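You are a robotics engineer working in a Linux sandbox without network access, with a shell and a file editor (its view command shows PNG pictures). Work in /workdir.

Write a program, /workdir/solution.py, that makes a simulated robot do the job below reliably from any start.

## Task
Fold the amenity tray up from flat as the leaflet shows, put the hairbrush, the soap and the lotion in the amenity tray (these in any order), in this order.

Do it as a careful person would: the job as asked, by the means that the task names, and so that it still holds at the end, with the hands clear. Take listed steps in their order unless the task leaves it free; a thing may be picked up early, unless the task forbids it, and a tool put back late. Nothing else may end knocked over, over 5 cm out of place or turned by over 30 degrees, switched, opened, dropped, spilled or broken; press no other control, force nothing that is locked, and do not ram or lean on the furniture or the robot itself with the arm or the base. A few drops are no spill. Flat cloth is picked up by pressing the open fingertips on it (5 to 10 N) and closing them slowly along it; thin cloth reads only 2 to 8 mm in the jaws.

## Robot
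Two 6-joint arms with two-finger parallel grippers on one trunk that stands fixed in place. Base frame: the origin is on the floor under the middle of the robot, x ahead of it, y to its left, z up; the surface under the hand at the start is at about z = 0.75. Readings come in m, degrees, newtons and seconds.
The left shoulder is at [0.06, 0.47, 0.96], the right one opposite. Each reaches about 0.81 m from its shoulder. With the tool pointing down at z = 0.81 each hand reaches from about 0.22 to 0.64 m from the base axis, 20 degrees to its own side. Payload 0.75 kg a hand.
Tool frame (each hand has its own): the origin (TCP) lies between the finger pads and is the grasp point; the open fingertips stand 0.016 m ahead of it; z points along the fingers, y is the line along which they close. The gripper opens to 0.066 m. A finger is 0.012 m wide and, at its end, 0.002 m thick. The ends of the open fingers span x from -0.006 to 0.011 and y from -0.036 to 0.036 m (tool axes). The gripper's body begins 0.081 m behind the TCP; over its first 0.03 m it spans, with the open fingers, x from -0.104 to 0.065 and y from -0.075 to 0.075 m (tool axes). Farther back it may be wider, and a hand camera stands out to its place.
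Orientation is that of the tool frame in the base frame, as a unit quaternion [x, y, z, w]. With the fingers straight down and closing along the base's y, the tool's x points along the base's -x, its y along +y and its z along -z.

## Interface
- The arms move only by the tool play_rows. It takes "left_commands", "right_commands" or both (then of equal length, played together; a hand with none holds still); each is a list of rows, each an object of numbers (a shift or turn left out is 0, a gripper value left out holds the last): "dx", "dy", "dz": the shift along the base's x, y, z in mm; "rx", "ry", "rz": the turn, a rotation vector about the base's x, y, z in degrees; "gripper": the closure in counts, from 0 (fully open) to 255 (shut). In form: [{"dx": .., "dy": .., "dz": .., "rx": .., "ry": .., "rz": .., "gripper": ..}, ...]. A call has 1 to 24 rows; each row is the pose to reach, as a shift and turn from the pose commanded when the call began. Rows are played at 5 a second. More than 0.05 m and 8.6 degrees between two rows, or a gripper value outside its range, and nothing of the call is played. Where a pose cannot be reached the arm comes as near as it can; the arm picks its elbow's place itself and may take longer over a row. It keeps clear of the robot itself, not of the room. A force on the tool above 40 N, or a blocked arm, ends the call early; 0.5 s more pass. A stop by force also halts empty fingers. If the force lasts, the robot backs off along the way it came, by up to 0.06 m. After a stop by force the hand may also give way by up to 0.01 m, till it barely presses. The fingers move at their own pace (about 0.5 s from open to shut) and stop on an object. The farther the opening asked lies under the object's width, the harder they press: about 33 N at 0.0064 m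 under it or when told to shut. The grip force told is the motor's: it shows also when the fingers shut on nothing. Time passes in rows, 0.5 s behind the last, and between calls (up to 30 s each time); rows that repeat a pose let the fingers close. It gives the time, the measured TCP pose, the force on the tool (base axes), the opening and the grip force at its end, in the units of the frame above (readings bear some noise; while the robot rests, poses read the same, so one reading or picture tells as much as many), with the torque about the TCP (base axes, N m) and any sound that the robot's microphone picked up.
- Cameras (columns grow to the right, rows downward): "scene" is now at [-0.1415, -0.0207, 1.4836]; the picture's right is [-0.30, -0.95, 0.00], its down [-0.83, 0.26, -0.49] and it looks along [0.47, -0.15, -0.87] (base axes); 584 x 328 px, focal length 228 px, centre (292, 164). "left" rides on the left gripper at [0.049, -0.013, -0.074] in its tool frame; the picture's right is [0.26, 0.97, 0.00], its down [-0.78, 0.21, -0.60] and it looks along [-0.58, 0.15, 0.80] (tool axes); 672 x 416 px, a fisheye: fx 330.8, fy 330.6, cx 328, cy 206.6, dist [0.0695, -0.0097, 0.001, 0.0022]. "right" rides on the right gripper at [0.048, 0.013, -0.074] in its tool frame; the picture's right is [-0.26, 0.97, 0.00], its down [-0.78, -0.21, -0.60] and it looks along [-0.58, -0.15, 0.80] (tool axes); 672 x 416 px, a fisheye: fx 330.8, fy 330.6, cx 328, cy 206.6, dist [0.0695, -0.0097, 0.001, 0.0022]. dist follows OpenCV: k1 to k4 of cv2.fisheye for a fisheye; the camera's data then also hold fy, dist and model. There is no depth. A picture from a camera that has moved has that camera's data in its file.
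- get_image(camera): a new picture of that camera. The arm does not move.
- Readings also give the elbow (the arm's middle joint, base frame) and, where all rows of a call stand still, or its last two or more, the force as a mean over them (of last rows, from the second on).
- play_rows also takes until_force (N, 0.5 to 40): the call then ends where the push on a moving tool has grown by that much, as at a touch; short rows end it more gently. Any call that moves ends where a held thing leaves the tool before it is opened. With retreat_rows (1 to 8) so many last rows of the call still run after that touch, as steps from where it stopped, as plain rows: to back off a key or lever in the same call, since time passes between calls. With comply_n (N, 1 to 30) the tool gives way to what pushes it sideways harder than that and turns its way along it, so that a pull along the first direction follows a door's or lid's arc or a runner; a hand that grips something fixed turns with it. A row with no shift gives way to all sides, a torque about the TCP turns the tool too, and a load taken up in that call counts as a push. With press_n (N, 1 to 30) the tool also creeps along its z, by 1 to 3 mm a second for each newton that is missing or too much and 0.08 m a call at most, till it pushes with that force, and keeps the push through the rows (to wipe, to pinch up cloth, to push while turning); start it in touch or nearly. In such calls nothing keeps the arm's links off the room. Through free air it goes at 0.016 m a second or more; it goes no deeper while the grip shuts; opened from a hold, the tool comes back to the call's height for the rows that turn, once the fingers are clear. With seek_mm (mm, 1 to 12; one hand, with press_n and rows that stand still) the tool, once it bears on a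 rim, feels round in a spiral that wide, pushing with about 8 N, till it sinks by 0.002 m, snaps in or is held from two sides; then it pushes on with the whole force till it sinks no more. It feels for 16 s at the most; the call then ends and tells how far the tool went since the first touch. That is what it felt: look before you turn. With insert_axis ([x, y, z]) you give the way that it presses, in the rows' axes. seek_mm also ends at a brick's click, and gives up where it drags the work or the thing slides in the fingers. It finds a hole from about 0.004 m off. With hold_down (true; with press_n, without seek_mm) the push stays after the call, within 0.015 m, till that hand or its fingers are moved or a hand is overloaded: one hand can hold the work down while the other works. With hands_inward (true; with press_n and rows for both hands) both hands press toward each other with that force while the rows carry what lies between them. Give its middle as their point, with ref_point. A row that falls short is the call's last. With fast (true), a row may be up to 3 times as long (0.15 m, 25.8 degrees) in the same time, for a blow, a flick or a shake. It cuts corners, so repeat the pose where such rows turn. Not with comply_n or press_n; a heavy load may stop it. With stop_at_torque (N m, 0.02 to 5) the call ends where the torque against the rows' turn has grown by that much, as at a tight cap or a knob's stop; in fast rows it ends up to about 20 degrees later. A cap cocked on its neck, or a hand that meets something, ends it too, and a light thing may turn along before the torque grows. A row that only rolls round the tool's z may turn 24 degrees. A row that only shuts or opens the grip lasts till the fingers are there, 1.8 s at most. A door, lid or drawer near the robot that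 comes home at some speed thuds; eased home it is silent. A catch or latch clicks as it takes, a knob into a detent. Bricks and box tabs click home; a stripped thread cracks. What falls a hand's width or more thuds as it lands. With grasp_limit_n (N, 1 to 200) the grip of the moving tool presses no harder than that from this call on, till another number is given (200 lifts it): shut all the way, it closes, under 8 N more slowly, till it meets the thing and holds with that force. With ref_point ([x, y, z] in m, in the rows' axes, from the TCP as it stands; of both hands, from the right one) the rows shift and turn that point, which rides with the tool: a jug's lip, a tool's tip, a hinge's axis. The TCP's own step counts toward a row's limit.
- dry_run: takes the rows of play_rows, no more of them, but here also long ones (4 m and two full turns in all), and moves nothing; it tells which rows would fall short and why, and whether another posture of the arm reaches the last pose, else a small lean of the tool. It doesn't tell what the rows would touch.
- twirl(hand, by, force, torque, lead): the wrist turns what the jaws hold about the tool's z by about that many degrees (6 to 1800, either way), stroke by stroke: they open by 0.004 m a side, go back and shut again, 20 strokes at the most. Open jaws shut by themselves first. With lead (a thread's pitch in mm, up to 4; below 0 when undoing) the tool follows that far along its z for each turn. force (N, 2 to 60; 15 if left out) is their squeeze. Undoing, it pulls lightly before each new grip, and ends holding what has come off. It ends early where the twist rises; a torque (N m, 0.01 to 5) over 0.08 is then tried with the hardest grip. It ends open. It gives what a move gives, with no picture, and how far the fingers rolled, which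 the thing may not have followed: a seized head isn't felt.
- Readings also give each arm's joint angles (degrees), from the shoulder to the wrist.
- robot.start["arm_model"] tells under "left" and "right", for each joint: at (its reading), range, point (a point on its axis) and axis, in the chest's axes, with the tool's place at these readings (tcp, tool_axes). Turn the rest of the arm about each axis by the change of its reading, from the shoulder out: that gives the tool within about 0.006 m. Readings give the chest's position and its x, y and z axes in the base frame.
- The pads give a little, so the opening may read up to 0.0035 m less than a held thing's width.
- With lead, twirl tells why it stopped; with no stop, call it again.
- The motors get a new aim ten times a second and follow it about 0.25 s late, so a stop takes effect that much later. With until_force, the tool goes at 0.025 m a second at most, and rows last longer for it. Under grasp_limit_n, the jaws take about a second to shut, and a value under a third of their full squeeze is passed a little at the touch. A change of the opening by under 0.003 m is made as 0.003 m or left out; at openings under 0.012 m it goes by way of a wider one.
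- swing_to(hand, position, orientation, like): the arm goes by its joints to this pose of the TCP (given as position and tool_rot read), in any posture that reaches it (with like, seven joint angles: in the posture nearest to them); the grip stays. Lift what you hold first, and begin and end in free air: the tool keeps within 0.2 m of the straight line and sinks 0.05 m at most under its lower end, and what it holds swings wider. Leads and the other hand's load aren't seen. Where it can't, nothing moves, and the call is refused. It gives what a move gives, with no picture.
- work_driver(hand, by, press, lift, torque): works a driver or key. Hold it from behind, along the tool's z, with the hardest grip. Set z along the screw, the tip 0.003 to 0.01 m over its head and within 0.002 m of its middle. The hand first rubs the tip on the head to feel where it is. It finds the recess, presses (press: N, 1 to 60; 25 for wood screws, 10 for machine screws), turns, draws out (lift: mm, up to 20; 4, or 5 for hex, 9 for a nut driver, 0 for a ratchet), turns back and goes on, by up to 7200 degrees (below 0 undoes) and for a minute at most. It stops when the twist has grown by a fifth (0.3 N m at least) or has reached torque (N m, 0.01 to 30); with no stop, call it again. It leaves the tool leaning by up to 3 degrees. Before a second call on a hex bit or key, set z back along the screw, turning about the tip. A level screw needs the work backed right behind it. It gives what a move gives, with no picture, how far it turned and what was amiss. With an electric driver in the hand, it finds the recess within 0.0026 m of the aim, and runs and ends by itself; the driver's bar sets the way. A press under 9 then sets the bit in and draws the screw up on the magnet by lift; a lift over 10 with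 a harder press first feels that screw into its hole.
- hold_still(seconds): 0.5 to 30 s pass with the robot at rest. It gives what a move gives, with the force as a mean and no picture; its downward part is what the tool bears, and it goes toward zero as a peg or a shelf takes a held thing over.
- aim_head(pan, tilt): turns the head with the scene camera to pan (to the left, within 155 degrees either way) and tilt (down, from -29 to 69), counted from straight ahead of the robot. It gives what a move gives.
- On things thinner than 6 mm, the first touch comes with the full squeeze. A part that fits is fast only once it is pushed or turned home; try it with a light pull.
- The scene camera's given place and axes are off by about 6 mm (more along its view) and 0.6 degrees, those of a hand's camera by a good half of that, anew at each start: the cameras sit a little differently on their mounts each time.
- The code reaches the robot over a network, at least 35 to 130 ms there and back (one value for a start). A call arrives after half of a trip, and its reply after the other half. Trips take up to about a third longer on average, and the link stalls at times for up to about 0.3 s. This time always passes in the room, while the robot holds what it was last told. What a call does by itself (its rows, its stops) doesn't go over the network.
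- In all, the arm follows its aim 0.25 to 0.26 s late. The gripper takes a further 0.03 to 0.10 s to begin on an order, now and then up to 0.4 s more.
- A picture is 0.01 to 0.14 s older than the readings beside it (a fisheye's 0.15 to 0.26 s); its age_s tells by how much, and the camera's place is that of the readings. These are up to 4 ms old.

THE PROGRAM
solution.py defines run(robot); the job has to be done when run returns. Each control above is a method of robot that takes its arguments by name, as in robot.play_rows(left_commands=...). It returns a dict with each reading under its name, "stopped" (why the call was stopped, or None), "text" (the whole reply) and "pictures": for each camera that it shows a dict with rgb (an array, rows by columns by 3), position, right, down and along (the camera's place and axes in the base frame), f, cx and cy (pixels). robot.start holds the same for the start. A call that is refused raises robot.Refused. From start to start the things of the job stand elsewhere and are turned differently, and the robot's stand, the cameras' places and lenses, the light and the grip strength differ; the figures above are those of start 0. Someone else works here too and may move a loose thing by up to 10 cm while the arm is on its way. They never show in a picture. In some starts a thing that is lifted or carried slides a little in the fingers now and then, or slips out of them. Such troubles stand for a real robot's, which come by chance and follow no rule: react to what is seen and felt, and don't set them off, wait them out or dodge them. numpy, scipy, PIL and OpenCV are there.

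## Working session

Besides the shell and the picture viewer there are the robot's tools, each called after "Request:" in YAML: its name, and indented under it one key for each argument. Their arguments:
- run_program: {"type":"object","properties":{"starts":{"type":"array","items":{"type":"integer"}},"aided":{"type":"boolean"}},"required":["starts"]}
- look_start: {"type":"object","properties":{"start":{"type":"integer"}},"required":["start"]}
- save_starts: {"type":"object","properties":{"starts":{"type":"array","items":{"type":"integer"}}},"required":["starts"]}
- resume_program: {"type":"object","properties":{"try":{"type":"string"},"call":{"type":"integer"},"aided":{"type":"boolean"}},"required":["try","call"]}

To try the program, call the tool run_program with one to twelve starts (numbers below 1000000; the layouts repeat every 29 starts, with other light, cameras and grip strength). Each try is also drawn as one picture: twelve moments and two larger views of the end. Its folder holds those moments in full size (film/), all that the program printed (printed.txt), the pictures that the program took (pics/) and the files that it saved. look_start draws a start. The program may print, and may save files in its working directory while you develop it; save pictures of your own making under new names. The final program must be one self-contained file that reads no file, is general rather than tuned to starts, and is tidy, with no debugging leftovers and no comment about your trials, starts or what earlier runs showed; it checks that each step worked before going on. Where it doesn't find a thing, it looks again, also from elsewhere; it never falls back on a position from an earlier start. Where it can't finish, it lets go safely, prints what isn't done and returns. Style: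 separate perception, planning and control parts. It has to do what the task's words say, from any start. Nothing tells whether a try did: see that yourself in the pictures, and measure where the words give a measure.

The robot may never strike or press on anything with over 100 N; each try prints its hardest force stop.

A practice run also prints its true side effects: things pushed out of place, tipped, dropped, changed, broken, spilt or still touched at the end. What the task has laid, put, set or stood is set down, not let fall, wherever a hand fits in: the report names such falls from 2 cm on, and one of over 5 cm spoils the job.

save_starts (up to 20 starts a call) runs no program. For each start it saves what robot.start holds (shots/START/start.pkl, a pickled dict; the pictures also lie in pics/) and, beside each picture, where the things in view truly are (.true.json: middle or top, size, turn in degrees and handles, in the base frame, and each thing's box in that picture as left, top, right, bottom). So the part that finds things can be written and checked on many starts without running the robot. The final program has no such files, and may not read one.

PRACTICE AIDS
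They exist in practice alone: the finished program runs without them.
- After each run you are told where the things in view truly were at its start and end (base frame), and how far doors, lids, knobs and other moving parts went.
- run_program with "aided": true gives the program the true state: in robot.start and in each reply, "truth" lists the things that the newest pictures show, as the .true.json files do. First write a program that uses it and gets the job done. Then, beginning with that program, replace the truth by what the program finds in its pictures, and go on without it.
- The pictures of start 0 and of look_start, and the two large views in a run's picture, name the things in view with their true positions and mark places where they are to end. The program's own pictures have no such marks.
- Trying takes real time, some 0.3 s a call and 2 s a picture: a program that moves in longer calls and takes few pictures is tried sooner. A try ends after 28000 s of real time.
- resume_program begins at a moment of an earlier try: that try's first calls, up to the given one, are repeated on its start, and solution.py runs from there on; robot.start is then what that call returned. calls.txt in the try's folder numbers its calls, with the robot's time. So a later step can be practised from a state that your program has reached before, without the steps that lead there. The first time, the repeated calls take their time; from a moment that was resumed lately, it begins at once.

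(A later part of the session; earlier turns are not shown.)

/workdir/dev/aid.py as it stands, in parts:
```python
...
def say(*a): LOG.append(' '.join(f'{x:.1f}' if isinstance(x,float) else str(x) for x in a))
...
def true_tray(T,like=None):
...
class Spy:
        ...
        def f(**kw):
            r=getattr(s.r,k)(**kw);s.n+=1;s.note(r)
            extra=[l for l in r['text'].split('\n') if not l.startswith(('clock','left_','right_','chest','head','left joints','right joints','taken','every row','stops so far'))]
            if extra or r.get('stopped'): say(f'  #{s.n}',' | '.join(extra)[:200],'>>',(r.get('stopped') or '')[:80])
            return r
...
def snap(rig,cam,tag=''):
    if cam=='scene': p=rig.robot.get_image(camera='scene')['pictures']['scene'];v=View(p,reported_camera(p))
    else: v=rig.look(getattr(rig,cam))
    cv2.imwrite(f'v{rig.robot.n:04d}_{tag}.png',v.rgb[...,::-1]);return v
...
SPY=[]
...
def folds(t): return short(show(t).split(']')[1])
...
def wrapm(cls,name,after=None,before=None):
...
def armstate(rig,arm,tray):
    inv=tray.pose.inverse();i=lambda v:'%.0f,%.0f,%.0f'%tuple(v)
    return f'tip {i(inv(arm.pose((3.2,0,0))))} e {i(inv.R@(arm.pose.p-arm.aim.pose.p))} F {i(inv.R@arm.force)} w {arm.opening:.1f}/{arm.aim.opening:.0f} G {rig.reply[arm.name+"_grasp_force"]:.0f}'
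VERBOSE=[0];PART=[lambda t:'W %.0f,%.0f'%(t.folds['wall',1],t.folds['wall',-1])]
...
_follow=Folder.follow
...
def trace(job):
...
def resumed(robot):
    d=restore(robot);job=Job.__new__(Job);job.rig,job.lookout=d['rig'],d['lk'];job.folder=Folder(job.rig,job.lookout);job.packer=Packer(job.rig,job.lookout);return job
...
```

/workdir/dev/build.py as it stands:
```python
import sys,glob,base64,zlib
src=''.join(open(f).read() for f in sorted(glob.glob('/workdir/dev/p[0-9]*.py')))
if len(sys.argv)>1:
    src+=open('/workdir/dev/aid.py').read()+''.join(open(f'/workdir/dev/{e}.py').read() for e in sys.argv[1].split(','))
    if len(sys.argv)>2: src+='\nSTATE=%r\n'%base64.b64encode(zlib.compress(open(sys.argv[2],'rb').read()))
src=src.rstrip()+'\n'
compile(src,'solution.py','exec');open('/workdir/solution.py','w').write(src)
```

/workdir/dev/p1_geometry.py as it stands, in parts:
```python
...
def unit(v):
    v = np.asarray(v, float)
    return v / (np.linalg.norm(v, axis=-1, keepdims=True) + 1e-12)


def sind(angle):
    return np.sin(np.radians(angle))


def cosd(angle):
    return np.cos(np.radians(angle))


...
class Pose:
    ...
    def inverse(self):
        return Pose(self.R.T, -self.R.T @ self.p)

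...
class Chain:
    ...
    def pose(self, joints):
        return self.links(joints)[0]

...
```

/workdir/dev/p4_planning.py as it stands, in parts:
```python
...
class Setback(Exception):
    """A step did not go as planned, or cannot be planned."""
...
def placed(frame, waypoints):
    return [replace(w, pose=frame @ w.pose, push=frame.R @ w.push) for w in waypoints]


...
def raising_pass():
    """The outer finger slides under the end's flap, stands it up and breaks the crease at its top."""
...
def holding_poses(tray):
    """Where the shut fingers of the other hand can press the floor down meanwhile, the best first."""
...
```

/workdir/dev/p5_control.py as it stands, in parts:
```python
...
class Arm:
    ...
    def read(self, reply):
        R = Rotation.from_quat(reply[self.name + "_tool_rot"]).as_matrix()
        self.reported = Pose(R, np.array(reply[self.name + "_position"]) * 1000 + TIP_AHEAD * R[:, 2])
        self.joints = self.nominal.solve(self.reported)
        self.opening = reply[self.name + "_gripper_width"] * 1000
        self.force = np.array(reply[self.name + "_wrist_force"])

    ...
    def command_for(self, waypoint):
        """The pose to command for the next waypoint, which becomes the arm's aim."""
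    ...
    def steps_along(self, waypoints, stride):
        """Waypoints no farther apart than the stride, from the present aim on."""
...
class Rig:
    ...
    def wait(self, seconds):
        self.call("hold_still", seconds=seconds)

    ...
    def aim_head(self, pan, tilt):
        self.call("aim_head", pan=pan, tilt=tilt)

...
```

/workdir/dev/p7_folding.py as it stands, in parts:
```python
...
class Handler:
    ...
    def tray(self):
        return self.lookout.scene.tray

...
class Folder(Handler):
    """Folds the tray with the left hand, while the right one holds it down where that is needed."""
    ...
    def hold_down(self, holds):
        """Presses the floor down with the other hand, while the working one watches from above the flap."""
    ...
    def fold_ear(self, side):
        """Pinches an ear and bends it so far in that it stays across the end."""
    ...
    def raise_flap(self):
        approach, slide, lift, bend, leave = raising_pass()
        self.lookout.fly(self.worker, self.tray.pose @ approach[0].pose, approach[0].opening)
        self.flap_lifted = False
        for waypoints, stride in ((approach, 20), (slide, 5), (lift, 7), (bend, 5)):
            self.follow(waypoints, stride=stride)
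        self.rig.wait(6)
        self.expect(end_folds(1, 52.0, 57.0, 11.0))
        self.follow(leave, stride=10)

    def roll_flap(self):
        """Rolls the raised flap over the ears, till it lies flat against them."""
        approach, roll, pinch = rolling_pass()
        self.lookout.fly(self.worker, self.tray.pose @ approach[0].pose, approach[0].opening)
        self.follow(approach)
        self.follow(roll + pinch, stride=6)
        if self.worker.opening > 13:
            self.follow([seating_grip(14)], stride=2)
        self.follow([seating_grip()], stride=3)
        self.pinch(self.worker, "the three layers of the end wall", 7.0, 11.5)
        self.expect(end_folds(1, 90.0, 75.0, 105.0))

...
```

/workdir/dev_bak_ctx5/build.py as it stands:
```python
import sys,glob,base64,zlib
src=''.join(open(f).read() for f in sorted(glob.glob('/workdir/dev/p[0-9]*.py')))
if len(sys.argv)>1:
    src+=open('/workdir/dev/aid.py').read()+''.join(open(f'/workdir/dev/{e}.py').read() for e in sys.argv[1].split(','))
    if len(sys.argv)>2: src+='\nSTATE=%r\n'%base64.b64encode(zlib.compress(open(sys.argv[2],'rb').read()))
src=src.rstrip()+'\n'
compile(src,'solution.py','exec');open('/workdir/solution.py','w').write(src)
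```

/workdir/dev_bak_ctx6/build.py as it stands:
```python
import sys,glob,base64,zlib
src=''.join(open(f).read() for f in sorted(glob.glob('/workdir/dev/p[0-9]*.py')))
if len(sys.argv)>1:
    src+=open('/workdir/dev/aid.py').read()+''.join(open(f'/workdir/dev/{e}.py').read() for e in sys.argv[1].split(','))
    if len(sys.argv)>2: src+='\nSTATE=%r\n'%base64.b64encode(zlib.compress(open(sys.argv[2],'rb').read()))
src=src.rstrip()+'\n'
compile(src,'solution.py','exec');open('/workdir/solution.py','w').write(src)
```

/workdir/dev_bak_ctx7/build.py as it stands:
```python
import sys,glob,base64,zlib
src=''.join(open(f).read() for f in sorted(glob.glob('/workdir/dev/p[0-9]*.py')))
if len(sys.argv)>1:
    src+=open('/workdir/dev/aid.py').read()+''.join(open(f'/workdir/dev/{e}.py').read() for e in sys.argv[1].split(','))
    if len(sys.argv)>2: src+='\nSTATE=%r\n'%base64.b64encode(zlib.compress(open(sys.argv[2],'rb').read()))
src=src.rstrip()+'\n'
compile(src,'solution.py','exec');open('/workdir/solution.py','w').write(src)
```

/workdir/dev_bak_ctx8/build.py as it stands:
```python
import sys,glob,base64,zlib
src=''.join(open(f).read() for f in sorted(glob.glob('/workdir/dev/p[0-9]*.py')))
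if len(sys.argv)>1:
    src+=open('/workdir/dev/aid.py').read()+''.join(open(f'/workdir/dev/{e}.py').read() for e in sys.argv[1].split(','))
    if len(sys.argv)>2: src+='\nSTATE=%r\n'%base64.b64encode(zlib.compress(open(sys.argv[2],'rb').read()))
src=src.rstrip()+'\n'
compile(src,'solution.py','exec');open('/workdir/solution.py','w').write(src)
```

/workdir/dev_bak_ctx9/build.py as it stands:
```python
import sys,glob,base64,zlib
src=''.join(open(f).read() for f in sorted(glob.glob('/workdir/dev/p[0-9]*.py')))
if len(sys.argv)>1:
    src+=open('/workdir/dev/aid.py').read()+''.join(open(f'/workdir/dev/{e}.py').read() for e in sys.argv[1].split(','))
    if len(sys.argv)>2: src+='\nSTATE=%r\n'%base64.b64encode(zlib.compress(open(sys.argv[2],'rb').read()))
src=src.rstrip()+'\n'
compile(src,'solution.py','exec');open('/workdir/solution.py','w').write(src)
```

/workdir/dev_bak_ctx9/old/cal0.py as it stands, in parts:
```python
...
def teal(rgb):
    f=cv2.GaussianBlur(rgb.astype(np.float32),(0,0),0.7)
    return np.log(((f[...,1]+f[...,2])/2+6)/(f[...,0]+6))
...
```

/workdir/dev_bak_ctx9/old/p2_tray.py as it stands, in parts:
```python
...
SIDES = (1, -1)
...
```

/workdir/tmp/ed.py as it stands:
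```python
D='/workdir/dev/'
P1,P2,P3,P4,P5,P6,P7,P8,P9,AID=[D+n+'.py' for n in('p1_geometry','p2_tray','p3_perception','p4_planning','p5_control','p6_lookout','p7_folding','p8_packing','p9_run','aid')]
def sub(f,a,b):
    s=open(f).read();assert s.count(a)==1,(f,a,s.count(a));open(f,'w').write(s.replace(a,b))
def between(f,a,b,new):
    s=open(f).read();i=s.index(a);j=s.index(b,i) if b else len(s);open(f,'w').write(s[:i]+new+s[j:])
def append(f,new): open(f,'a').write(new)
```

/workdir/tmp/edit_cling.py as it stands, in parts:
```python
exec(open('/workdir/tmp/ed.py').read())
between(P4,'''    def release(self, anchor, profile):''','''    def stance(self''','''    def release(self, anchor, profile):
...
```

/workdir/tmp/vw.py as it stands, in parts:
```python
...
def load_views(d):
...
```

```bash
cd /workdir; grep -h overlap runs/092_start*/log.txt | awk '{print $3}' | sort | uniq -c | tr '\n' ' '; echo; for d in runs/092_start*; do echo $d $(grep -c stroke $d/log.txt) $(grep -c '!!\|doubt' $d/log.txt); done; grep -v overlap runs/092_start228/log.txt | sed -n '/WALLS/,$p' | cut -c1-230 | head -90
```

```text
      1 0.53       1 0.55       3 0.57       2 0.59       2 0.60       3 0.61       2 0.62       3 0.63       8 0.64       5 0.65       5 0.66       7 0.67       2 0.68       5 0.69       2 0.70       5 0.71       5 0.72       1 0.73       6 0.74       6 0.75       4 0.76       2 0.77       2 0.78       2 0.81       3 0.82       2 0.84       2 0.85 
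runs/092_start212 12 0
runs/092_start213 10 0
runs/092_start216 11 2
runs/092_start217 13 0
runs/092_start221 11 0
runs/092_start223 11 0
runs/092_start224 11 5
runs/092_start228 12 12
WALLS
#380 carried tray
#389 sight 0.015 0.001 err [-0.9 -0.2] -0.1 T [407.5 177.5 72.6] W 90,90 +(e -17,-16 o 0,-0,-0) -(e -17,-16 o 0,-0,nan) |  W 90,91 +(e -16,-18 o 0,0,0) -(e -15,-18 o 0,0,0)
#405 stroke at [146.3   0. ] 0.0 from 0.0 to 37.8
#411 sight 0.000 0.000 err [-1.1 -0.2] 0.0 T [407.6 176.5 72.6] W 90,90 +(e -17,-16 o -0,0,nan) -(e -17,-16 o 0,-0,-0) |  W 90,91 +(e -16,-18 o 0,0,9) -(e -15,-18 o 0,0,0)
hold_down []  #419 tip 129,61,99 e 3,1,0 F -1,-2,-0 w 65.5/66 G 0  W 90,90 +(e -17,nan o 0,0,7) slid 1,0 
  holder [-37.7   2.5   1.8] lean 35 F [ 0.9 -0.1 13.8]
fold_ear [1]  #430 tip 93,28,99 e 1,-1,-1 F 0,1,-3 w 24.7/25 G 0  W 88,90 +(e 84,-16 o 0,0,nan) slid 1,2 
fold_ear [-1]  #441 tip 93,-29,97 e 1,-1,-2 F -0,0,-2 w 24.7/25 G 0  W 88,88 +(e 84,87 o 0,0,nan) slid 1,1 
raise_flap []  #448 tip 182,1,125 e 1,1,-1 F -0,-1,-2 w 49.9/50 G 0  W 87,88 +(e nan,87 o 52,8,10) slid 1,1 
roll_flap []  #454 tip 95,0,14 e 0,0,2 F 1,7,4 w 8.4/0 G 20  W 86,88 +(e 90,90 o 90,59,120) slid 1,1 
#467 !! seat_flap the end's tabs do not click into their slots
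#467 !! close_end the end's tabs do not click into their slots
backed off left
backed off right
#485 sight 0.000 0.000 0.001 err [-1. -2.] -0.6 T [407.7 174.9 72.5] W 86,88 +(e 84,87 o 52,34,70) -(e -17,-16 o 0,-0,nan) |  W 84,91 +(e 51,49 o 48,47,90) -(e -15,-18 o 0,0,0)
hold_down []  #493 tip 126,57,99 e 0,-2,0 F 0,1,-0 w 66.0/66 G 0  W 86,88 +(e 84,87 o 52,34,70) slid 2,2 
  holder [-37.7   2.5   1.8] lean 35 F [-0.7 -3.4 15.7]
  #500 stopped in row 5 (left hand): the held thing left the tool; the commanded pose is now the measured one >> stopped in row 5 (left hand): the held thing left the tool; the commanded pose i
#502 !! roll_flap the fingers did not close on the three layers of the end wall
#502 !! close_end the fingers did not close on the three layers of the end wall
backed off left
backed off right
#522 sight 0.015 0.002 err [-0.5 -1.6] -0.6 T [410.8 172.2 70.6] W 88,86 +(e 84,87 o 17,59,68) -(e -17,-16 o 0,-0,nan) |  W 85,90 +(e 39,86 o 8,68,66) -(e -15,-18 o 0,0,0)
hold_down []  #530 tip 127,58,99 e 1,-1,0 F 1,2,1 w 65.8/66 G 0  W 88,86 +(e 84,87 o 17,59,68) slid 1,2 
  holder [-37.7   2.5   1.8] lean 35 F [-0.5 -1.4 15.8]
#535 !! fold_ear the fingers did not close on an ear
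#535 !! close_end the fingers did not close on an ear
backed off left
backed off right
#553 sight 0.029 0.027 0.009 err [ 0.7 -1. ] -0.5 T [414.8 169.2 68.7] W 85,86 +(e 68,87 o 15,56,63) -(e -17,-16 o 0,-0,nan) |  W 83,89 +(e 43,89 o 18,90,85) -(e -15,-18 o 0,0,0)
hold_down []  #561 tip 127,59,99 e 1,-1,1 F 0,2,1 w 66.0/66 G 0  W 85,86 +(e 68,87 o 15,56,63) slid 1,1 
  holder [-37.7   2.5   1.8] lean 35 F [ 2.  2. 14.]
#566 !! fold_ear the fingers did not close on an ear
#566 !! close_end the fingers did not close on an ear
backed off left
backed off right
#584 sight 0.111 0.016 0.006 err [-0.9 -0.7] -0.4 T [415.8 170.0 68.2] W 86,86 +(e 68,87 o 16,55,62) -(e -17,-16 o 0,-0,nan) |  W 85,89 +(e 43,86 o 5,72,49) -(e -15,-18 o 0,0,0)
hold_down []  #592 tip 127,58,99 e 1,-2,0 F -0,1,-1 w 66.0/66 G 0  W 86,86 +(e 68,87 o 16,55,62) slid 1,1 
  holder [-37.7   2.5   1.8] lean 35 F [-1.7 -4.6 16.4]
#597 !! fold_ear the fingers did not close on an ear
#597 !! close_end the fingers did not close on an ear
backed off left
backed off right
#615 sight 0.090 0.024 0.005 err [-0.5 -1.3] -0.4 T [416.9 166.3 68.0] W 86,86 +(e 68,87 o 14,57,66) -(e -17,-16 o 0,-0,nan) |  W 84,89 +(e 42,84 o 9,67,99) -(e -15,-18 o 0,0,0)
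hold_down []  #623 tip 127,57,99 e 1,-2,0 F -0,2,0 w 65.8/66 G 0  W 86,86 +(e 68,87 o 14,57,66) slid 1,1 
  holder [-27.7   2.5   1.8] lean 35 F [ 4.5  6.2 13.1]
#628 !! fold_ear the fingers did not close on an ear
#628 !! close_end the fingers did not close on an ear
NOT DONE the fingers did not close on an ear
backed off left
backed off right
FINAL [423.2 159.7 -113.4] W nan,84 +(e nan,nan o nan,nan,nan) -(e 87,68 o 13,55,65)
calls 640 real 1718.8
```

```bash
cd /workdir; grep -H "^raise_flap" runs/0[789]*_start*/log.txt | sed -E 's/runs\/([0-9]+_start[0-9]+).*\+\(e [^ ]+ o ([^)]*)\).*/\1 \2/' | awk '{print $2}' | awk -F, '{print $2}' | sort -n | uniq -c | tr '\n' ';'; echo; grep -H "^raise_flap" runs/0[789]*_start*/log.txt | sed -E 's/runs\/([0-9]+_start[0-9]+).*\+\(e [^ ]+ o ([^)]*)\).*/\1 \2/' | awk '{split($2,a,","); if (a[2]<40 && a[2]!="nan") print}'; sed -n '/^# ---- Closing the end/,/^def seating_grip/p' dev/p4_planning.py
```

```text
      2 ;      4 2;      1 5;      1 8;      2 46;      1 47;      1 49;      3 50;      3 51;     10 52;     14 53;     21 54;     19 55;     17 56;      7 57;
runs/071_start0/log.txt:raise_flap []
runs/072_start0/log.txt:raise_flap []
076_start1 nan,5,63
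076_start2 37,2,64
079_start1 29,2,62
083_start75 43,2,68
084_start75 37,2,65
092_start228 52,8,10
# ---- Closing the end at the tray's +x; all waypoints are in the tray's frame -------------

def ear_grip(side, angle, opening=0.0):
    up, inward = vec(0, side * cosd(89), sind(89)), vec(0, -side * sind(89), cosd(89))
    along = X * cosd(angle) + inward * sind(angle)
    point = vec(EAR_HINGE, side * WALL_HINGE, CARD / 2) + 22 * up + 31 * along
    return Waypoint(tool_at(point, side * along * sind(10) - up * cosd(10), -side * along), opening)


def ear_swing(side, start, end):
    return [ear_grip(side, angle) for angle in np.linspace(start, end, int(abs(end - start) / 5.5) + 2)[1:]]


def astride(x, z, lean, span, squeeze=0.0, push=(0, 0), outer=False):
    """Both fingers in the tray's middle plane; x and z are those of the inner fingertip, or of the outer one."""
    middle = vec(x, 0, z) + vec(cosd(lean), 0, -sind(lean)) * (-span if outer else span) / 2
    return Waypoint(tool_at(middle, leaning(X, lean), Y), max(0.0, span - squeeze), vec(push[0], 0, push[1]))


def raising_pass():
    """The outer finger slides under the end's flap, stands it up and breaks the crease at its top."""
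    def finger(x, z, lean, push=(0, 0)):
        return astride(x, z, lean, 50, push=push, outer=True)

    approach = [finger(215, 75, 55), finger(215, 10, 55)]
    slide = [finger(212, 2.5, 55), finger(190, 2.5, 55)]
    lift = [finger(OUTER_HINGE + r * cosd(a), 1.5 + r * sind(a), lean, (-sind(a), cosd(a)))
            for a, r, lean in ((12, 88, 55), (28, 78, 52), (45, 71, 48), (65, 68, 42), (88, 68, 36))]
    bend = [finger(OUTER_HINGE - 19.3 * sind(a), 49.5 + 19.3 * cosd(a), 32, (-4.7 * cosd(a), -4.7 * sind(a)))
            for a in (15, 35, 55, 75, 95)]
    leave = [finger(86, 64, 32), finger(105, 72, 35), finger(135, 66, 40), finger(160, 55, 40),
             finger(200, 70, 40), finger(200, 110, 40)]
    return approach, slide, lift, bend, leave


def rolling_pass():
    """The fingers stand astride the end wall; the inner one rolls the flap over and pinches it home.

    The hand leans more and more while it pinches, which draws the flap up and its tabs off the floor.
    """
    approach = [astride(150, 115, 30, 46), astride(150, 84, 30, 46)]
    roll = [astride(122, 78, 30, 46), astride(84, 72, 30, 48, 0, (-1.3, 0)), astride(57, 57, 28, 49, 0, (-1.3, -1.3)),
            astride(55, 38, 20, 48, 0, (0, -2)), astride(60, 23, 10, 41, 1, (0, -2)), astride(68, 13, 1, 32, 1.5, (0, -0.7))]
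    pinch = [astride(100, 12, lean, span, squeeze, outer=True)
             for lean, span, squeeze in ((-4, 27, 2), (-3, 25, 5), (1, 22, 8), (5, 18, 10), (8, 14, 14))]
    return approach, roll, pinch


def seating_grip(lean=0.0, opening=0.0, press=0.0):
```

```bash
cd /workdir; ls runs/092_start228/*.pkl | tr '\n' ' '; sed -n 438,456p runs/092_start228/calls.txt | tr '\n' ';'; sed -n '1,/WALLS/p' runs/092_start228/log.txt | grep -v overlap | cut -c1-170 | head -8; grep -n "#44[0-9]" runs/092_start228/log.txt | cut -c1-200; sed -n 1,45p dev/p2_tray.py
cat > dev/e8.py <<'E'
def experiment(robot):
    job=resumed(robot);trace(job);lk=job.lookout;rig=job.rig;f=job.folder
    holds=holding_poses(f.tray)
    f.hold_down(holds)
    for side in SIDES: f.fold_ear(side)
    VERBOSE[0]=1
    PART[0]=lambda t:folds(t).split(' -(')[0]
    def detail(s):
        snap(rig,'left','r')
        t=true_tray(TRUTH,s.tray.pose);say(f'  #{SPY[0].n}',armstate(s.rig,s.worker,s.tray),*([PART[0](t),'slid %.0f,%.0f'%tuple((s.tray.pose.inverse()@t.pose).p[:2]),t.tilt or ''] if t else []))
    globals()['detail']=detail
    def follow(s,ws,**k):
        for w in ws: _follow(s,[w],**k);detail(s)
    Folder.follow=follow
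    f.raise_flap()
E
python3 dev/build.py e8 runs/092_start228/cp411.pkl
```

```text
runs/092_start228/cp114.pkl runs/092_start228/cp139.pkl runs/092_start228/cp165.pkl runs/092_start228/cp191.pkl runs/092_start228/cp216.pkl runs/092_start228/cp241.pkl runs/092_start228/cp267.pkl runs/092_start228/cp293.pkl runs/092_start228/cp319.pkl runs/092_start228/cp344.pkl runs/092_start228/cp372.pkl runs/092_start228/cp389.pkl runs/092_start228/cp411.pkl runs/092_start228/cp485.pkl runs/092_start228/cp522.pkl runs/092_start228/cp553.pkl runs/092_start228/cp584.pkl runs/092_start228/cp615.pkl runs/092_start228/cp76.pkl runs/092_start228/cp89.pkl runs/092_start228/views.pkl 438 957.7 s hold_still;439 960.4 s play_rows;440 961.6 s play_rows;441 963.0 s play_rows;442 966.6 s play_rows;443 968.3 s play_rows;444 970.3 s play_rows;445 974.9 s play_rows;446 977.7 s play_rows;447 984.3 s hold_still;448 989.3 s play_rows;449 990.4 s play_rows;450 991.6 s play_rows;451 997.0 s play_rows;452 998.8 s play_rows;453 1000.1 s play_rows;454 1001.5 s play_rows;455 1003.9 s play_rows;456 1005.3 s play_rows;gauge [-6.1  6.2  0.5]
head err [ 14.5 -11.3   0. ] front 320.5
left [ 0.4 -0.1  0.1 -3.2  2.7 -1.4] [ 1.5 -0.4  3.3  0.2  0.  -0.1]
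right [ 0.6  0.   0.5 -0.8  0.3 -3.9] [ 4.9  2.4 -2.7 -0.4  0.  -0. ]
#73 item lotion 0.000 1.000 0.000 err [-2.3 -1.5  0.2] 0.0 at [ 467.8 -187.5  795. ]
#89 sight 0.000 0.000 err [-1.1  1.2] -0.2 T [442.0 289.1 70.7] W 0,0 |  W 0,0
drag [20]  #89 tip -65,30,130 e 1,-0,-1 F 0,5,0 w 66.0/66 G 0  W 0,0 slid 1,-1 
#105 stroke at [ 0. 59.] 0 from 0.0 to 0.0
50:fold_ear [-1]  #441 tip 93,-29,97 e 1,-1,-2 F -0,0,-2 w 24.7/25 G 0  W 88,88 +(e 84,87 o 0,0,nan) slid 1,1 
51:raise_flap []  #448 tip 182,1,125 e 1,1,-1 F -0,-1,-2 w 49.9/50 G 0  W 87,88 +(e nan,87 o 52,8,10) slid 1,1 
# ======================================================================================
# Models of the tray and the toiletries
# ======================================================================================
# The tray's frame lies on the table under the middle of its floor, with x along its length.

CARD = 3.0
WALL_HINGE, WALL_EDGE = 59.0, 107.2
EAR_HINGE, EAR_EDGE = 95.0, 150.3
OUTER_HINGE, TOP_HINGE, INNER_HINGE, INNER_EDGE = 98.3, 146.3, 153.2, 199.8
WALL_WIDTH, FLAP_WIDTH = WALL_EDGE - WALL_HINGE, INNER_EDGE - TOP_HINGE
RIM_HEIGHT = 52.0
INSIDE = vec(90.0, 57.5)


@dataclass
class Panel:
    parent: object
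    hinge: np.ndarray
    outward: np.ndarray
    outline: np.ndarray


def blank_panels():
    """The panels of the flat blank, each after the one that it hangs on."""
    def mirrored(half):
        return np.array(half + [(x, -y) for x, y in half[::-1]])

    def hinge(x, y):
        return vec(x, y, CARD / 2)

    wall = np.array([(-EAR_HINGE, WALL_HINGE), (-EAR_HINGE, WALL_EDGE),
                     (EAR_HINGE, WALL_EDGE), (EAR_HINGE, WALL_HINGE)])
    ear = np.array([(EAR_HINGE, 63), (EAR_HINGE, 105.2), (125.1, 103.3),
                    (EAR_EDGE, 89.3), (EAR_EDGE, 67), (144, 63)])
    outer = mirrored([(OUTER_HINGE, 60.3), (142, 60.3), (TOP_HINGE, 56.7)])
    top = mirrored([(TOP_HINGE, 56.7), (INNER_HINGE, 56.3)])
    inner = mirrored([(INNER_HINGE, 56.3), (INNER_EDGE, 53.4)])
    panels = {"floor": Panel(None, None, None, mirrored([(-OUTER_HINGE, WALL_HINGE), (OUTER_HINGE, WALL_HINGE)]))}
    for side in SIDES:
        panels["wall", side] = Panel("floor", hinge(0, side * WALL_HINGE), side * Y, wall * (1, side))
        for end in SIDES:
            panels["ear", end, side] = Panel(("wall", side), hinge(end * EAR_HINGE, 0), end * X, ear * (end, side))
    for end in SIDES:
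        panels["outer", end] = Panel("floor", hinge(end * OUTER_HINGE, 0), end * X, outer * (end, 1))
        panels["top", end] = Panel(("outer", end), hinge(end * TOP_HINGE, 0), end * X, top * (end, 1))
```

Request:
resume_program:
  try: "092_start228"
  call: 411
  aided: true

```text
start 228: the program ran to its end; ended at 1028 s after 94 calls; force stops 0; side effects: amenity is still touched; picture: runs/093_start228/film.png
truly, at the start (base frame, m): amenity tray middle [0.543, 0.229, 0.751], turned -110.0 degrees; hairbrush middle [0.422, -0.109, 0.768], turned -119.0 degrees; amenity tray inside top [0.547, 0.228, 0.753], turned -110.0 degrees; soap middle [0.514, -0.115, 0.769], turned -119.0 degrees; lotion middle [0.47, -0.193, 0.795], turned -119.0 degrees; amenity tray right front ear middle [0.425, 0.144, 0.751], turned to 0.0 degrees (shut 90.0, open 0.0); amenity tray front wall middle [0.465, 0.258, 0.751], turned to -0.0 degrees (shut 90.0, open 0.0); amenity tray right outer wall middle [0.502, 0.114, 0.751], turned to 0.0 degrees (shut 90.0, open 0.0); amenity tray right wall top middle [0.492, 0.089, 0.751], turned to -0.0 degrees (shut 90.0, open 0.0); toiletries board middle [0.464, -0.133, 0.754], turned -119.0 degrees; amenity tray right inner wall middle [0.483, 0.063, 0.751], turned to -0.0 degrees (shut 90.0, open 0.0); amenity tray left front ear middle [0.508, 0.371, 0.751], turned to -0.0 degrees (shut 90.0, open 0.0); amenity tray right back ear middle [0.579, 0.088, 0.751], turned to -0.0 degrees (shut 90.0, open 0.0); amenity tray back wall middle [0.622, 0.201, 0.751], turned to -0.0 degrees (shut 90.0, open 0.0); amenity tray left outer wall middle [0.585, 0.345, 0.751], turned to 0.0 degrees (shut 90.0, open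 0.0); amenity tray left wall top middle [0.595, 0.37, 0.751], turned to -0.0 degrees (shut 90.0, open 0.0)
truly, at the end (base frame, m): amenity tray middle [0.412, 0.172, 0.751], turned -108.0 degrees; hairbrush middle [0.422, -0.109, 0.768], turned -119.0 degrees; amenity tray inside top [0.416, 0.171, 0.753], turned -108.0 degrees; soap middle [0.514, -0.115, 0.769], turned -119.0 degrees; lotion middle [0.47, -0.193, 0.795], turned -119.0 degrees; amenity tray front wall middle [0.355, 0.191, 0.776], turned to 86.3 degrees (shut 90.0, open 0.0); amenity tray back wall middle [0.469, 0.154, 0.776], turned to 87.8 degrees (shut 90.0, open 0.0); amenity tray right outer wall middle [0.374, 0.056, 0.752], turned to 0.5 degrees (shut 90.0, open 0.0); amenity tray right back ear middle [0.439, 0.038, 0.774], turned to -16.3 degrees (shut 90.0, open 0.0); amenity tray right front ear middle [0.311, 0.08, 0.774], turned to -16.9 degrees (shut 90.0, open 0.0); amenity tray right wall top middle [0.366, 0.03, 0.752], turned to -0.0 degrees (shut 90.0, open 0.0); amenity tray left inner wall middle [0.448, 0.28, 0.816], turned to 10.0 degrees (shut 90.0, open 0.0); amenity tray left wall top middle [0.452, 0.293, 0.793], turned to 57.4 degrees (shut 90.0, open 0.0); amenity tray right inner wall middle [0.357, 0.004, 0.752], turned to -0.0 degrees (shut 90.0, open 0.0); amenity tray left outer wall middle [0.448, 0.28, 0.771], turned to 52.1 degrees (shut 90.0, open 0.0); amenity tray left back ear middle [0.475, 0.253, 0.775], turned to 87.1 degrees (shut 90.0, open 0.0)
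truly, parts that move: amenity tray right front ear turns from 90 (shut) to 0 (open) degrees: 0 at the start, -34.7 to 0.1 on the way, -16.9 at the end; amenity tray front wall turns from 90 (shut) to 0 (open) degrees: -0 at the start, -0 to 150.1 on the way, 86.3 at the end; amenity tray right outer wall turns from 90 (shut) to 0 (open) degrees: 0 at the start, 0 to 0.5 on the way, 0.5 at the end; amenity tray right wall top turns from 90 (shut) to 0 (open) degrees: -0 at the start, -0 to -0 on the way, -0 at the end; amenity tray right inner wall turns from 90 (shut) to 0 (open) degrees: -0 at the start, -0 to -0 on the way, -0 at the end; amenity tray left front ear turns from 90 (shut) to 0 (open) degrees: -0 at the start, -34.7 to 140.6 on the way, 84.1 at the end; amenity tray right back ear turns from 90 (shut) to 0 (open) degrees: -0 at the start, -35.9 to 0.1 on the way, -16.3 at the end; amenity tray back wall turns from 90 (shut) to 0 (open) degrees: -0 at the start, -0 to 150.5 on the way, 87.8 at the end
```

```bash
cd /workdir; cut -c1-200 runs/093_start228/log.txt; grep -n "^[0-9]" runs/093_start228/calls.txt | sed -n 438,446p | cut -c1-100;  sed -n '/^#411/,/^raise_flap/p' runs/092_start228/log.txt | cut -c1-200 | grep -v "^fold_ear\|^hold"
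```

```text
hold_down []  #419 tip 128,61,98 e 2,1,-1 F -1,-2,-1 w 65.5/66 G 0  W 90,90 +(e -17,nan o 0,0,7) slid 1,0 
  holder [-37.7   2.5   1.8] lean 35 F [ 1.2 -1.1 14.5]
fold_ear [1]  #430 tip 93,28,99 e 1,-0,-0 F -0,0,-2 w 24.7/25 G 0  W 87,90 +(e 84,-16 o 0,0,nan) slid 2,1 
fold_ear [-1]  #441 tip 93,-29,96 e 1,-0,-3 F -0,0,-2 w 24.7/25 G 0  W 87,88 +(e 84,87 o 0,0,nan) slid 2,1 
  #445 tip 201,0,95 e 1,0,-0 F -1,-0,1 w 49.9/50 G 0  W 87,88 +(e nan,87 o 0,0,7) slid 2,1 
  #448 tip 201,0,29 e 0,0,-2 F -1,3,2 w 49.9/50 G 0  W 87,88 +(e 84,87 o 0,0,7) slid 2,1 
  #451 tip 200,-0,23 e 2,-0,-0 F 3,-1,3 w 49.7/50 G 0  W 87,88 +(e 84,87 o 0,0,7) slid 2,1 
  #454 tip 178,-0,23 e 2,-0,0 F 1,-3,-2 w 49.9/50 G 0  W 87,88 +(e 84,87 o 0,0,7) slid 2,1 
  #457 tip 172,-0,40 e 2,-0,0 F 2,-3,-3 w 49.9/50 G 1  W 87,88 +(e 84,87 o 7,4,12) slid 2,1 
  #460 tip 158,-0,57 e 6,-0,-1 F 3,-4,-3 w 50.2/50 G 1  W 87,88 +(e 84,87 o 17,8,16) slid 2,1 
  #463 tip 139,-1,70 e 7,-1,-0 F 3,-3,-2 w 49.9/50 G 1  W 87,88 +(e 84,87 o 35,8,16) slid 2,1 
  #466 tip 115,-1,80 e 6,-1,0 F 3,-5,-3 w 49.9/50 G 1  W 87,88 +(e 85,87 o 56,nan,15) slid 2,1 
  #469 tip 85,0,84 e 4,0,-0 F 2,-4,-2 w 49.9/50 G 0  W 86,88 +(e 88,89 o 82,5,13) slid 2,1 
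  #472 tip 75,2,80 e 3,2,-2 F 3,-4,-2 w 49.9/50 G 0  W 86,88 +(e 90,90 o 90,5,13) slid 2,1 
  #475 tip 74,1,78 e 8,1,-1 F 4,0,4 w 49.9/50 G 1  W 86,88 +(e 90,90 o 91,8,13) slid 2,1 
  #478 tip 73,-1,75 e 12,-1,1 F 7,1,11 w 49.9/50 G 0  W 86,88 +(e 91,90 o 91,14,15) slid 2,1 
  #481 tip 66,-1,69 e 7,-1,1 F 3,2,9 w 49.7/50 G 0  W 86,88 +(e 91,90 o 91,62,16) slid 2,1 
  #484 tip 61,-0,61 e 3,-0,-0 F 2,-0,7 w 49.4/50 G 0  W 86,88 +(e 90,90 o 90,98,16) slid 2,1 
  #488 tip 67,-1,78 e 2,-1,0 F 0,-1,-1 w 49.9/50 G 0  W 86,88 +(e 87,88 o 73,68,11) slid 2,1 
  #491 tip 86,-1,86 e 1,-1,-1 F 0,-1,-2 w 49.9/50 G 0  W 86,88 +(e 85,87 o 57,60,10) slid 2,1 
  #494 tip 117,1,82 e 1,1,-1 F -1,3,0 w 49.9/50 G 0  W 86,88 +(e 84,87 o 52,57,10) slid 2,1 
  #497 tip 142,-0,71 e 1,-0,0 F -1,3,1 w 49.9/50 G 0  W 86,88 +(e 84,87 o 52,57,10) slid 2,1 
  #500 tip 182,-0,86 e 1,-0,-0 F -1,2,-1 w 49.9/50 G 0  W 86,88 +(e 84,87 o 52,57,10) slid 2,1 
  #503 tip 181,0,126 e 1,0,-0 F -1,-0,-2 w 49.9/50 G 0  W 86,88 +(e nan,87 o 52,57,10) slid 2,1 
raise_flap []  #505 tip 182,-0,126 e 1,-0,-0 F 1,0,-2 w 49.9/50 G 0  W 86,88 +(e nan,87 o 52,57,10) slid 2,1 
calls 505 real 226.3
438:438 960.0 s hold_still
439:439 962.6 s play_rows
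440:440 963.9 s play_rows
441:441 965.3 s play_rows
442:442 969.0 s play_rows
443:443 969.8 s play_rows
444:444 970.9 s hold_still
445:445 971.0 s get_image
446:446 972.5 s play_rows
#411 sight 0.000 0.000 err [-1.1 -0.2] 0.0 T [407.6 176.5 72.6] W 90,90 +(e -17,-16 o -0,0,nan) -(e -17,-16 o 0,-0,-0) |  W 90,91 +(e -16,-18 o 0,0,9) -(e -15,-18 o 0,0,0)
  holder [-37.7   2.5   1.8] lean 35 F [ 0.9 -0.1 13.8]
raise_flap []  #448 tip 182,1,125 e 1,1,-1 F -0,-1,-2 w 49.9/50 G 0  W 87,88 +(e nan,87 o 52,8,10) slid 1,1 
```

```bash
cd /workdir; cat > dev/e8.py <<'E'
def experiment(robot):
    job=resumed(robot);robot.n=446;lk=job.lookout;rig=job.rig;f=job.folder;arm=rig.left
    rig.reply=robot.start
    for a in rig.arms: a.read(robot.start)
    PART[0]=lambda t:folds(t).split(' -(')[0]
    approach, slide, lift, bend, leave = raising_pass()
    arm.aim,=placed(f.tray.pose,bend[-2:-1]);arm.slack=np.zeros(6)
    for w in arm.steps_along(placed(f.tray.pose,bend[-4:]),5): arm.commanded=arm.command_for(w)
    arm.accepted=arm.commanded,arm.aim
    def see(tag): say(tag);snap(rig,'left',tag);detail(f)
    see('start')
    rig.aim_head(10,55);snap(rig,'scene','s')
    for push in (8,11,14):
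        w=bend[-1]
        f.follow([replace(w,push=unit(bend[2].push)*push)],stride=5);see(f'push {push}')
    f.follow(bend[-1:],stride=5);see('back')
    f.follow(leave,stride=10);see('left')
E
python3 dev/build.py e8 runs/092_start228/cp411.pkl
```

```text
(no output)
```

Request:
resume_program:
  try: "092_start228"
  call: 446
  aided: true

```text
start 228: the program ran to its end; ended at 996 s after 19 calls; force stops 0; side effects: amenity is still touched; picture: runs/094_start228/film.png
truly, at the start (base frame, m): amenity tray middle [0.543, 0.229, 0.751], turned -110.0 degrees; hairbrush middle [0.422, -0.109, 0.768], turned -119.0 degrees; amenity tray inside top [0.547, 0.228, 0.753], turned -110.0 degrees; soap middle [0.514, -0.115, 0.769], turned -119.0 degrees; lotion middle [0.47, -0.193, 0.795], turned -119.0 degrees; amenity tray right front ear middle [0.425, 0.144, 0.751], turned to 0.0 degrees (shut 90.0, open 0.0); amenity tray front wall middle [0.465, 0.258, 0.751], turned to -0.0 degrees (shut 90.0, open 0.0); amenity tray right outer wall middle [0.502, 0.114, 0.751], turned to 0.0 degrees (shut 90.0, open 0.0); amenity tray right wall top middle [0.492, 0.089, 0.751], turned to -0.0 degrees (shut 90.0, open 0.0); toiletries board middle [0.464, -0.133, 0.754], turned -119.0 degrees; amenity tray right inner wall middle [0.483, 0.063, 0.751], turned to -0.0 degrees (shut 90.0, open 0.0); amenity tray left front ear middle [0.508, 0.371, 0.751], turned to -0.0 degrees (shut 90.0, open 0.0); amenity tray right back ear middle [0.579, 0.088, 0.751], turned to -0.0 degrees (shut 90.0, open 0.0); amenity tray back wall middle [0.622, 0.201, 0.751], turned to -0.0 degrees (shut 90.0, open 0.0); amenity tray left outer wall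 middle [0.585, 0.345, 0.751], turned to 0.0 degrees (shut 90.0, open 0.0); amenity tray left wall top middle [0.595, 0.37, 0.751], turned to -0.0 degrees (shut 90.0, open 0.0)
truly, at the end (base frame, m): amenity tray middle [0.412, 0.171, 0.751], turned -108.0 degrees; hairbrush middle [0.422, -0.109, 0.768], turned -119.0 degrees; amenity tray inside top [0.416, 0.17, 0.753], turned -108.0 degrees; soap middle [0.514, -0.115, 0.769], turned -119.0 degrees; lotion middle [0.47, -0.193, 0.795], turned -119.0 degrees; amenity tray back wall middle [0.469, 0.153, 0.776], turned to 87.5 degrees (shut 90.0, open 0.0); amenity tray front wall middle [0.355, 0.19, 0.776], turned to 86.5 degrees (shut 90.0, open 0.0); amenity tray right outer wall middle [0.374, 0.055, 0.752], turned to 0.5 degrees (shut 90.0, open 0.0); amenity tray left inner wall middle [0.456, 0.303, 0.818], turned to 9.6 degrees (shut 90.0, open 0.0); amenity tray right back ear middle [0.438, 0.037, 0.774], turned to -16.3 degrees (shut 90.0, open 0.0); amenity tray right front ear middle [0.31, 0.079, 0.774], turned to -16.9 degrees (shut 90.0, open 0.0); amenity tray right wall top middle [0.365, 0.029, 0.752], turned to -0.0 degrees (shut 90.0, open 0.0); amenity tray left wall top middle [0.453, 0.294, 0.792], turned to 8.6 degrees (shut 90.0, open 0.0); amenity tray right inner wall middle [0.357, 0.004, 0.752], turned to -0.0 degrees (shut 90.0, open 0.0); amenity tray left outer wall middle [0.448, 0.279, 0.771], turned to 52.1 degrees (shut 90.0, open 0.0); amenity tray left back ear middle [0.475, 0.252, 0.775], turned to 87.3 degrees (shut 90.0, open 0.0)
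truly, parts that move: amenity tray right front ear turns from 90 (shut) to 0 (open) degrees: 0 at the start, -17 to 0 on the way, -16.9 at the end; amenity tray front wall turns from 90 (shut) to 0 (open) degrees: -0 at the start, -0 to 89.6 on the way, 86.5 at the end; amenity tray right outer wall turns from 90 (shut) to 0 (open) degrees: 0 at the start, 0 to 0.5 on the way, 0.5 at the end; amenity tray right wall top turns from 90 (shut) to 0 (open) degrees: -0 at the start, -0 to -0 on the way, -0 at the end; amenity tray right inner wall turns from 90 (shut) to 0 (open) degrees: -0 at the start, -0 to -0 on the way, -0 at the end; amenity tray left front ear turns from 90 (shut) to 0 (open) degrees: -0 at the start, -17 to 141.1 on the way, 84.2 at the end; amenity tray right back ear turns from 90 (shut) to 0 (open) degrees: -0 at the start, -16.3 to -0 on the way, -16.3 at the end; amenity tray back wall turns from 90 (shut) to 0 (open) degrees: -0 at the start, -0 to 89.6 on the way, 87.5 at the end
```

```bash
cd /workdir; cut -c1-200 runs/094_start228/log.txt; ls runs/094_start228/*.png; python3 - <<'E'
import cv2,glob,numpy as np
F=sorted(glob.glob('/workdir/runs/094_start228/v*.png'))
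a=cv2.imread(F[0]);s=cv2.imread([f for f in F if f.endswith('_s.png')][0])
s=cv2.resize(s[60:270,130:470],None,fx=1.98,fy=1.98)[:416]
g=cv2.imread(sorted(glob.glob('/workdir/runs/093_start228/v*.png'))[13])
cv2.imwrite('/workdir/tmp/m.png',np.hstack([a,cv2.resize(s,(672,416)),g]))
E
```

```text
start
  #448 tip 74,-4,69 e 16,-4,8 F 9,5,23 w 49.4/50 G 0  W 86,88 +(e 103,103 o 91,19,10) slid 1,1 
push 8
  #453 tip 74,-4,69 e 16,-4,8 F 12,4,23 w 49.4/50 G 0  W 86,88 +(e 109,nan o 91,20,10) slid 1,1 
push 11
  #456 tip 74,-4,69 e 16,-4,8 F 12,4,25 w 49.2/50 G 0  W 86,88 +(e 109,nan o 91,20,10) slid 1,1 
push 14
  #459 tip 74,-4,69 e 16,-4,8 F 12,5,24 w 49.2/50 G 0  W 86,88 +(e 109,nan o 91,21,10) slid 1,1 
back
  #462 tip 74,-4,69 e 16,-4,8 F 8,7,20 w 49.2/50 G 0  W 86,88 +(e 109,nan o 91,20,10) slid 1,1 
left
  #465 tip 181,1,124 e -0,1,-2 F -0,-0,-3 w 49.9/50 G 0  W 86,88 +(e nan,87 o 52,9,10) slid 1,1 
calls 465 real 34.7
runs/094_start228/film.png
runs/094_start228/v0448_start.png
runs/094_start228/v0450_s.png
runs/094_start228/v0453_push 8.png
runs/094_start228/v0456_push 11.png
runs/094_start228/v0459_push 14.png
runs/094_start228/v0462_back.png
runs/094_start228/v0465_left.png
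```

View /workdir/tmp/m.png

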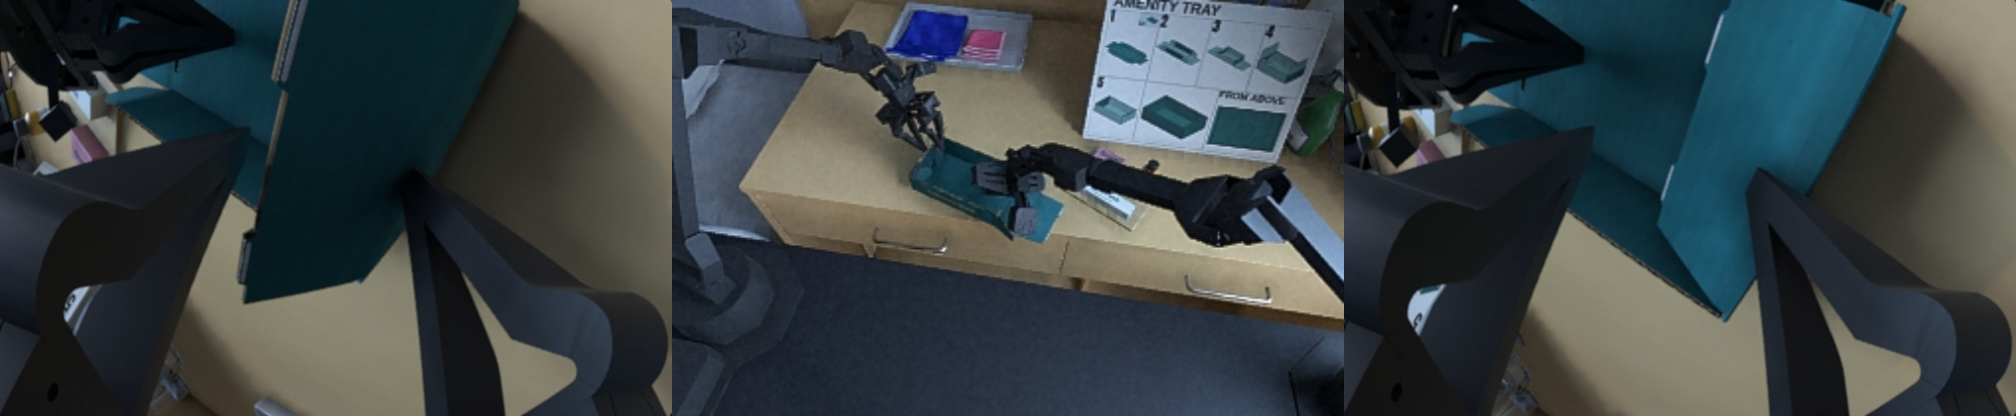

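```bash
cd /workdir; cat > tmp/edit_bend.py <<'E'
exec(open('/workdir/tmp/ed.py').read())
sub(P4,'''def raising_pass():
    """The outer finger slides under the end's flap, stands it up and breaks the crease at its top."""''','''BENDING_FORCES = (4.7, 8.0, 11.0)


def raising_pass(force=BENDING_FORCES[0]):
    """The outer finger slides under the end's flap, stands it up and breaks the crease at its top with some force."""''')
sub(P4,'''32, (-4.7 * cosd(a), -4.7 * sind(a)))
            for a in (15, 35, 55, 75, 95)]''','''32, (-push * cosd(a), -push * sind(a)))
            for a, push in zip((15, 35, 55, 75, 95), np.interp(range(5), (2, 4), (force, BENDING_FORCES[0])))]''')
sub(P7,'''        approach, slide, lift, bend, leave = raising_pass()
''','''        approach, slide, lift, _, leave = raising_pass()
''')
sub(P7,'''        for waypoints, stride in ((approach, 20), (slide, 5), (lift, 7), (bend, 5)):
            self.follow(waypoints, stride=stride)
        self.rig.wait(6)
''','''        for waypoints, stride in ((approach, 20), (slide, 5), (lift, 7)):
            self.follow(waypoints, stride=stride)
        self.break_top_crease()
        self.rig.wait(6)
''')
sub(P7,'''    def roll_flap(self):''','''    def break_top_crease(self):
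        """Bends the raised flap inward; if the crease holds, the finger is caught on it and starts over with more force."""
        for force in BENDING_FORCES:
            _, _, lift, bend, _ = raising_pass(force)
            self.follow(bend, stride=5)
            if np.linalg.norm(self.worker.pose.p - self.worker.aim.pose.p) < 10:
                return
            self.follow(lift[-1:], stride=5)
        raise Setback("the crease at the top of the end wall does not give")

    def roll_flap(self):''')
append(AID,"""wrapm(Folder,'break_top_crease',lambda r,s:say(f'  #{SPY[0].n} bent',armstate(s.rig,s.worker,s.tray)))
""")
E
python3 tmp/edit_bend.py
python3 - <<'E'
s=open('/workdir/dev/e8.py').read()
i=s.index("    rig.aim_head")
s=s[:i]+'''    def follow(s,ws,**k): _follow(s,ws,**k);see('f')
    Folder.follow=follow
    f.follow(lift[-1:],stride=5)
    f.follow(raising_pass(8.0)[3],stride=5)
    rig.wait(6)
    f.follow(leave,stride=10)
'''
open('/workdir/dev/e8.py','w').write(s)
E
python3 dev/build.py e8 runs/092_start228/cp411.pkl
cat > tmp/iou.py <<'E'
import sys;sys.argv=['x'];__name__='m'
exec(open('/workdir/tmp/vw.py').read())
import glob,re
R=[]
for d in ['runs/091_start210']+sorted(glob.glob('runs/092_start*')):
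    V,F=load_views(d)
    for n in map(int,re.findall(r'#(\d+) overlap',open(d+'/log.txt').read())):
        a,b=V[n-3],V[n];ok=(a.hidden==0)&(b.hidden==0)
        m=[(v.teal>0.2)[ok] for v in(a,b)]
        R.append((d[-3:],n,(m[0]&m[1]).sum()/(m[0]|m[1]).sum(),(~m[0]&~m[1]).sum()/(~m[0]|~m[1]).sum(),np.corrcoef(a.teal[ok],b.teal[ok])[0,1],np.corrcoef(m[0],m[1])[0,1]))
for r in R[:2]+sorted(R[2:],key=lambda r:-r[4])[:5]+sorted(R[2:],key=lambda r:-r[3])[:3]: print(r[0],r[1],*['%.2f'%x for x in r[2:]])
E
python3 tmp/iou.py
```

```text
210 207 0.97 0.94 0.97 0.95
210 214 0.55 0.63 0.47 0.49
221 232 0.85 0.92 0.91 0.88
213 203 0.84 0.93 0.90 0.87
228 284 0.84 0.91 0.90 0.87
223 220 0.85 0.92 0.88 0.88
217 259 0.71 0.78 0.87 0.71
213 203 0.84 0.93 0.90 0.87
221 232 0.85 0.92 0.91 0.88
223 220 0.85 0.92 0.88 0.88
```

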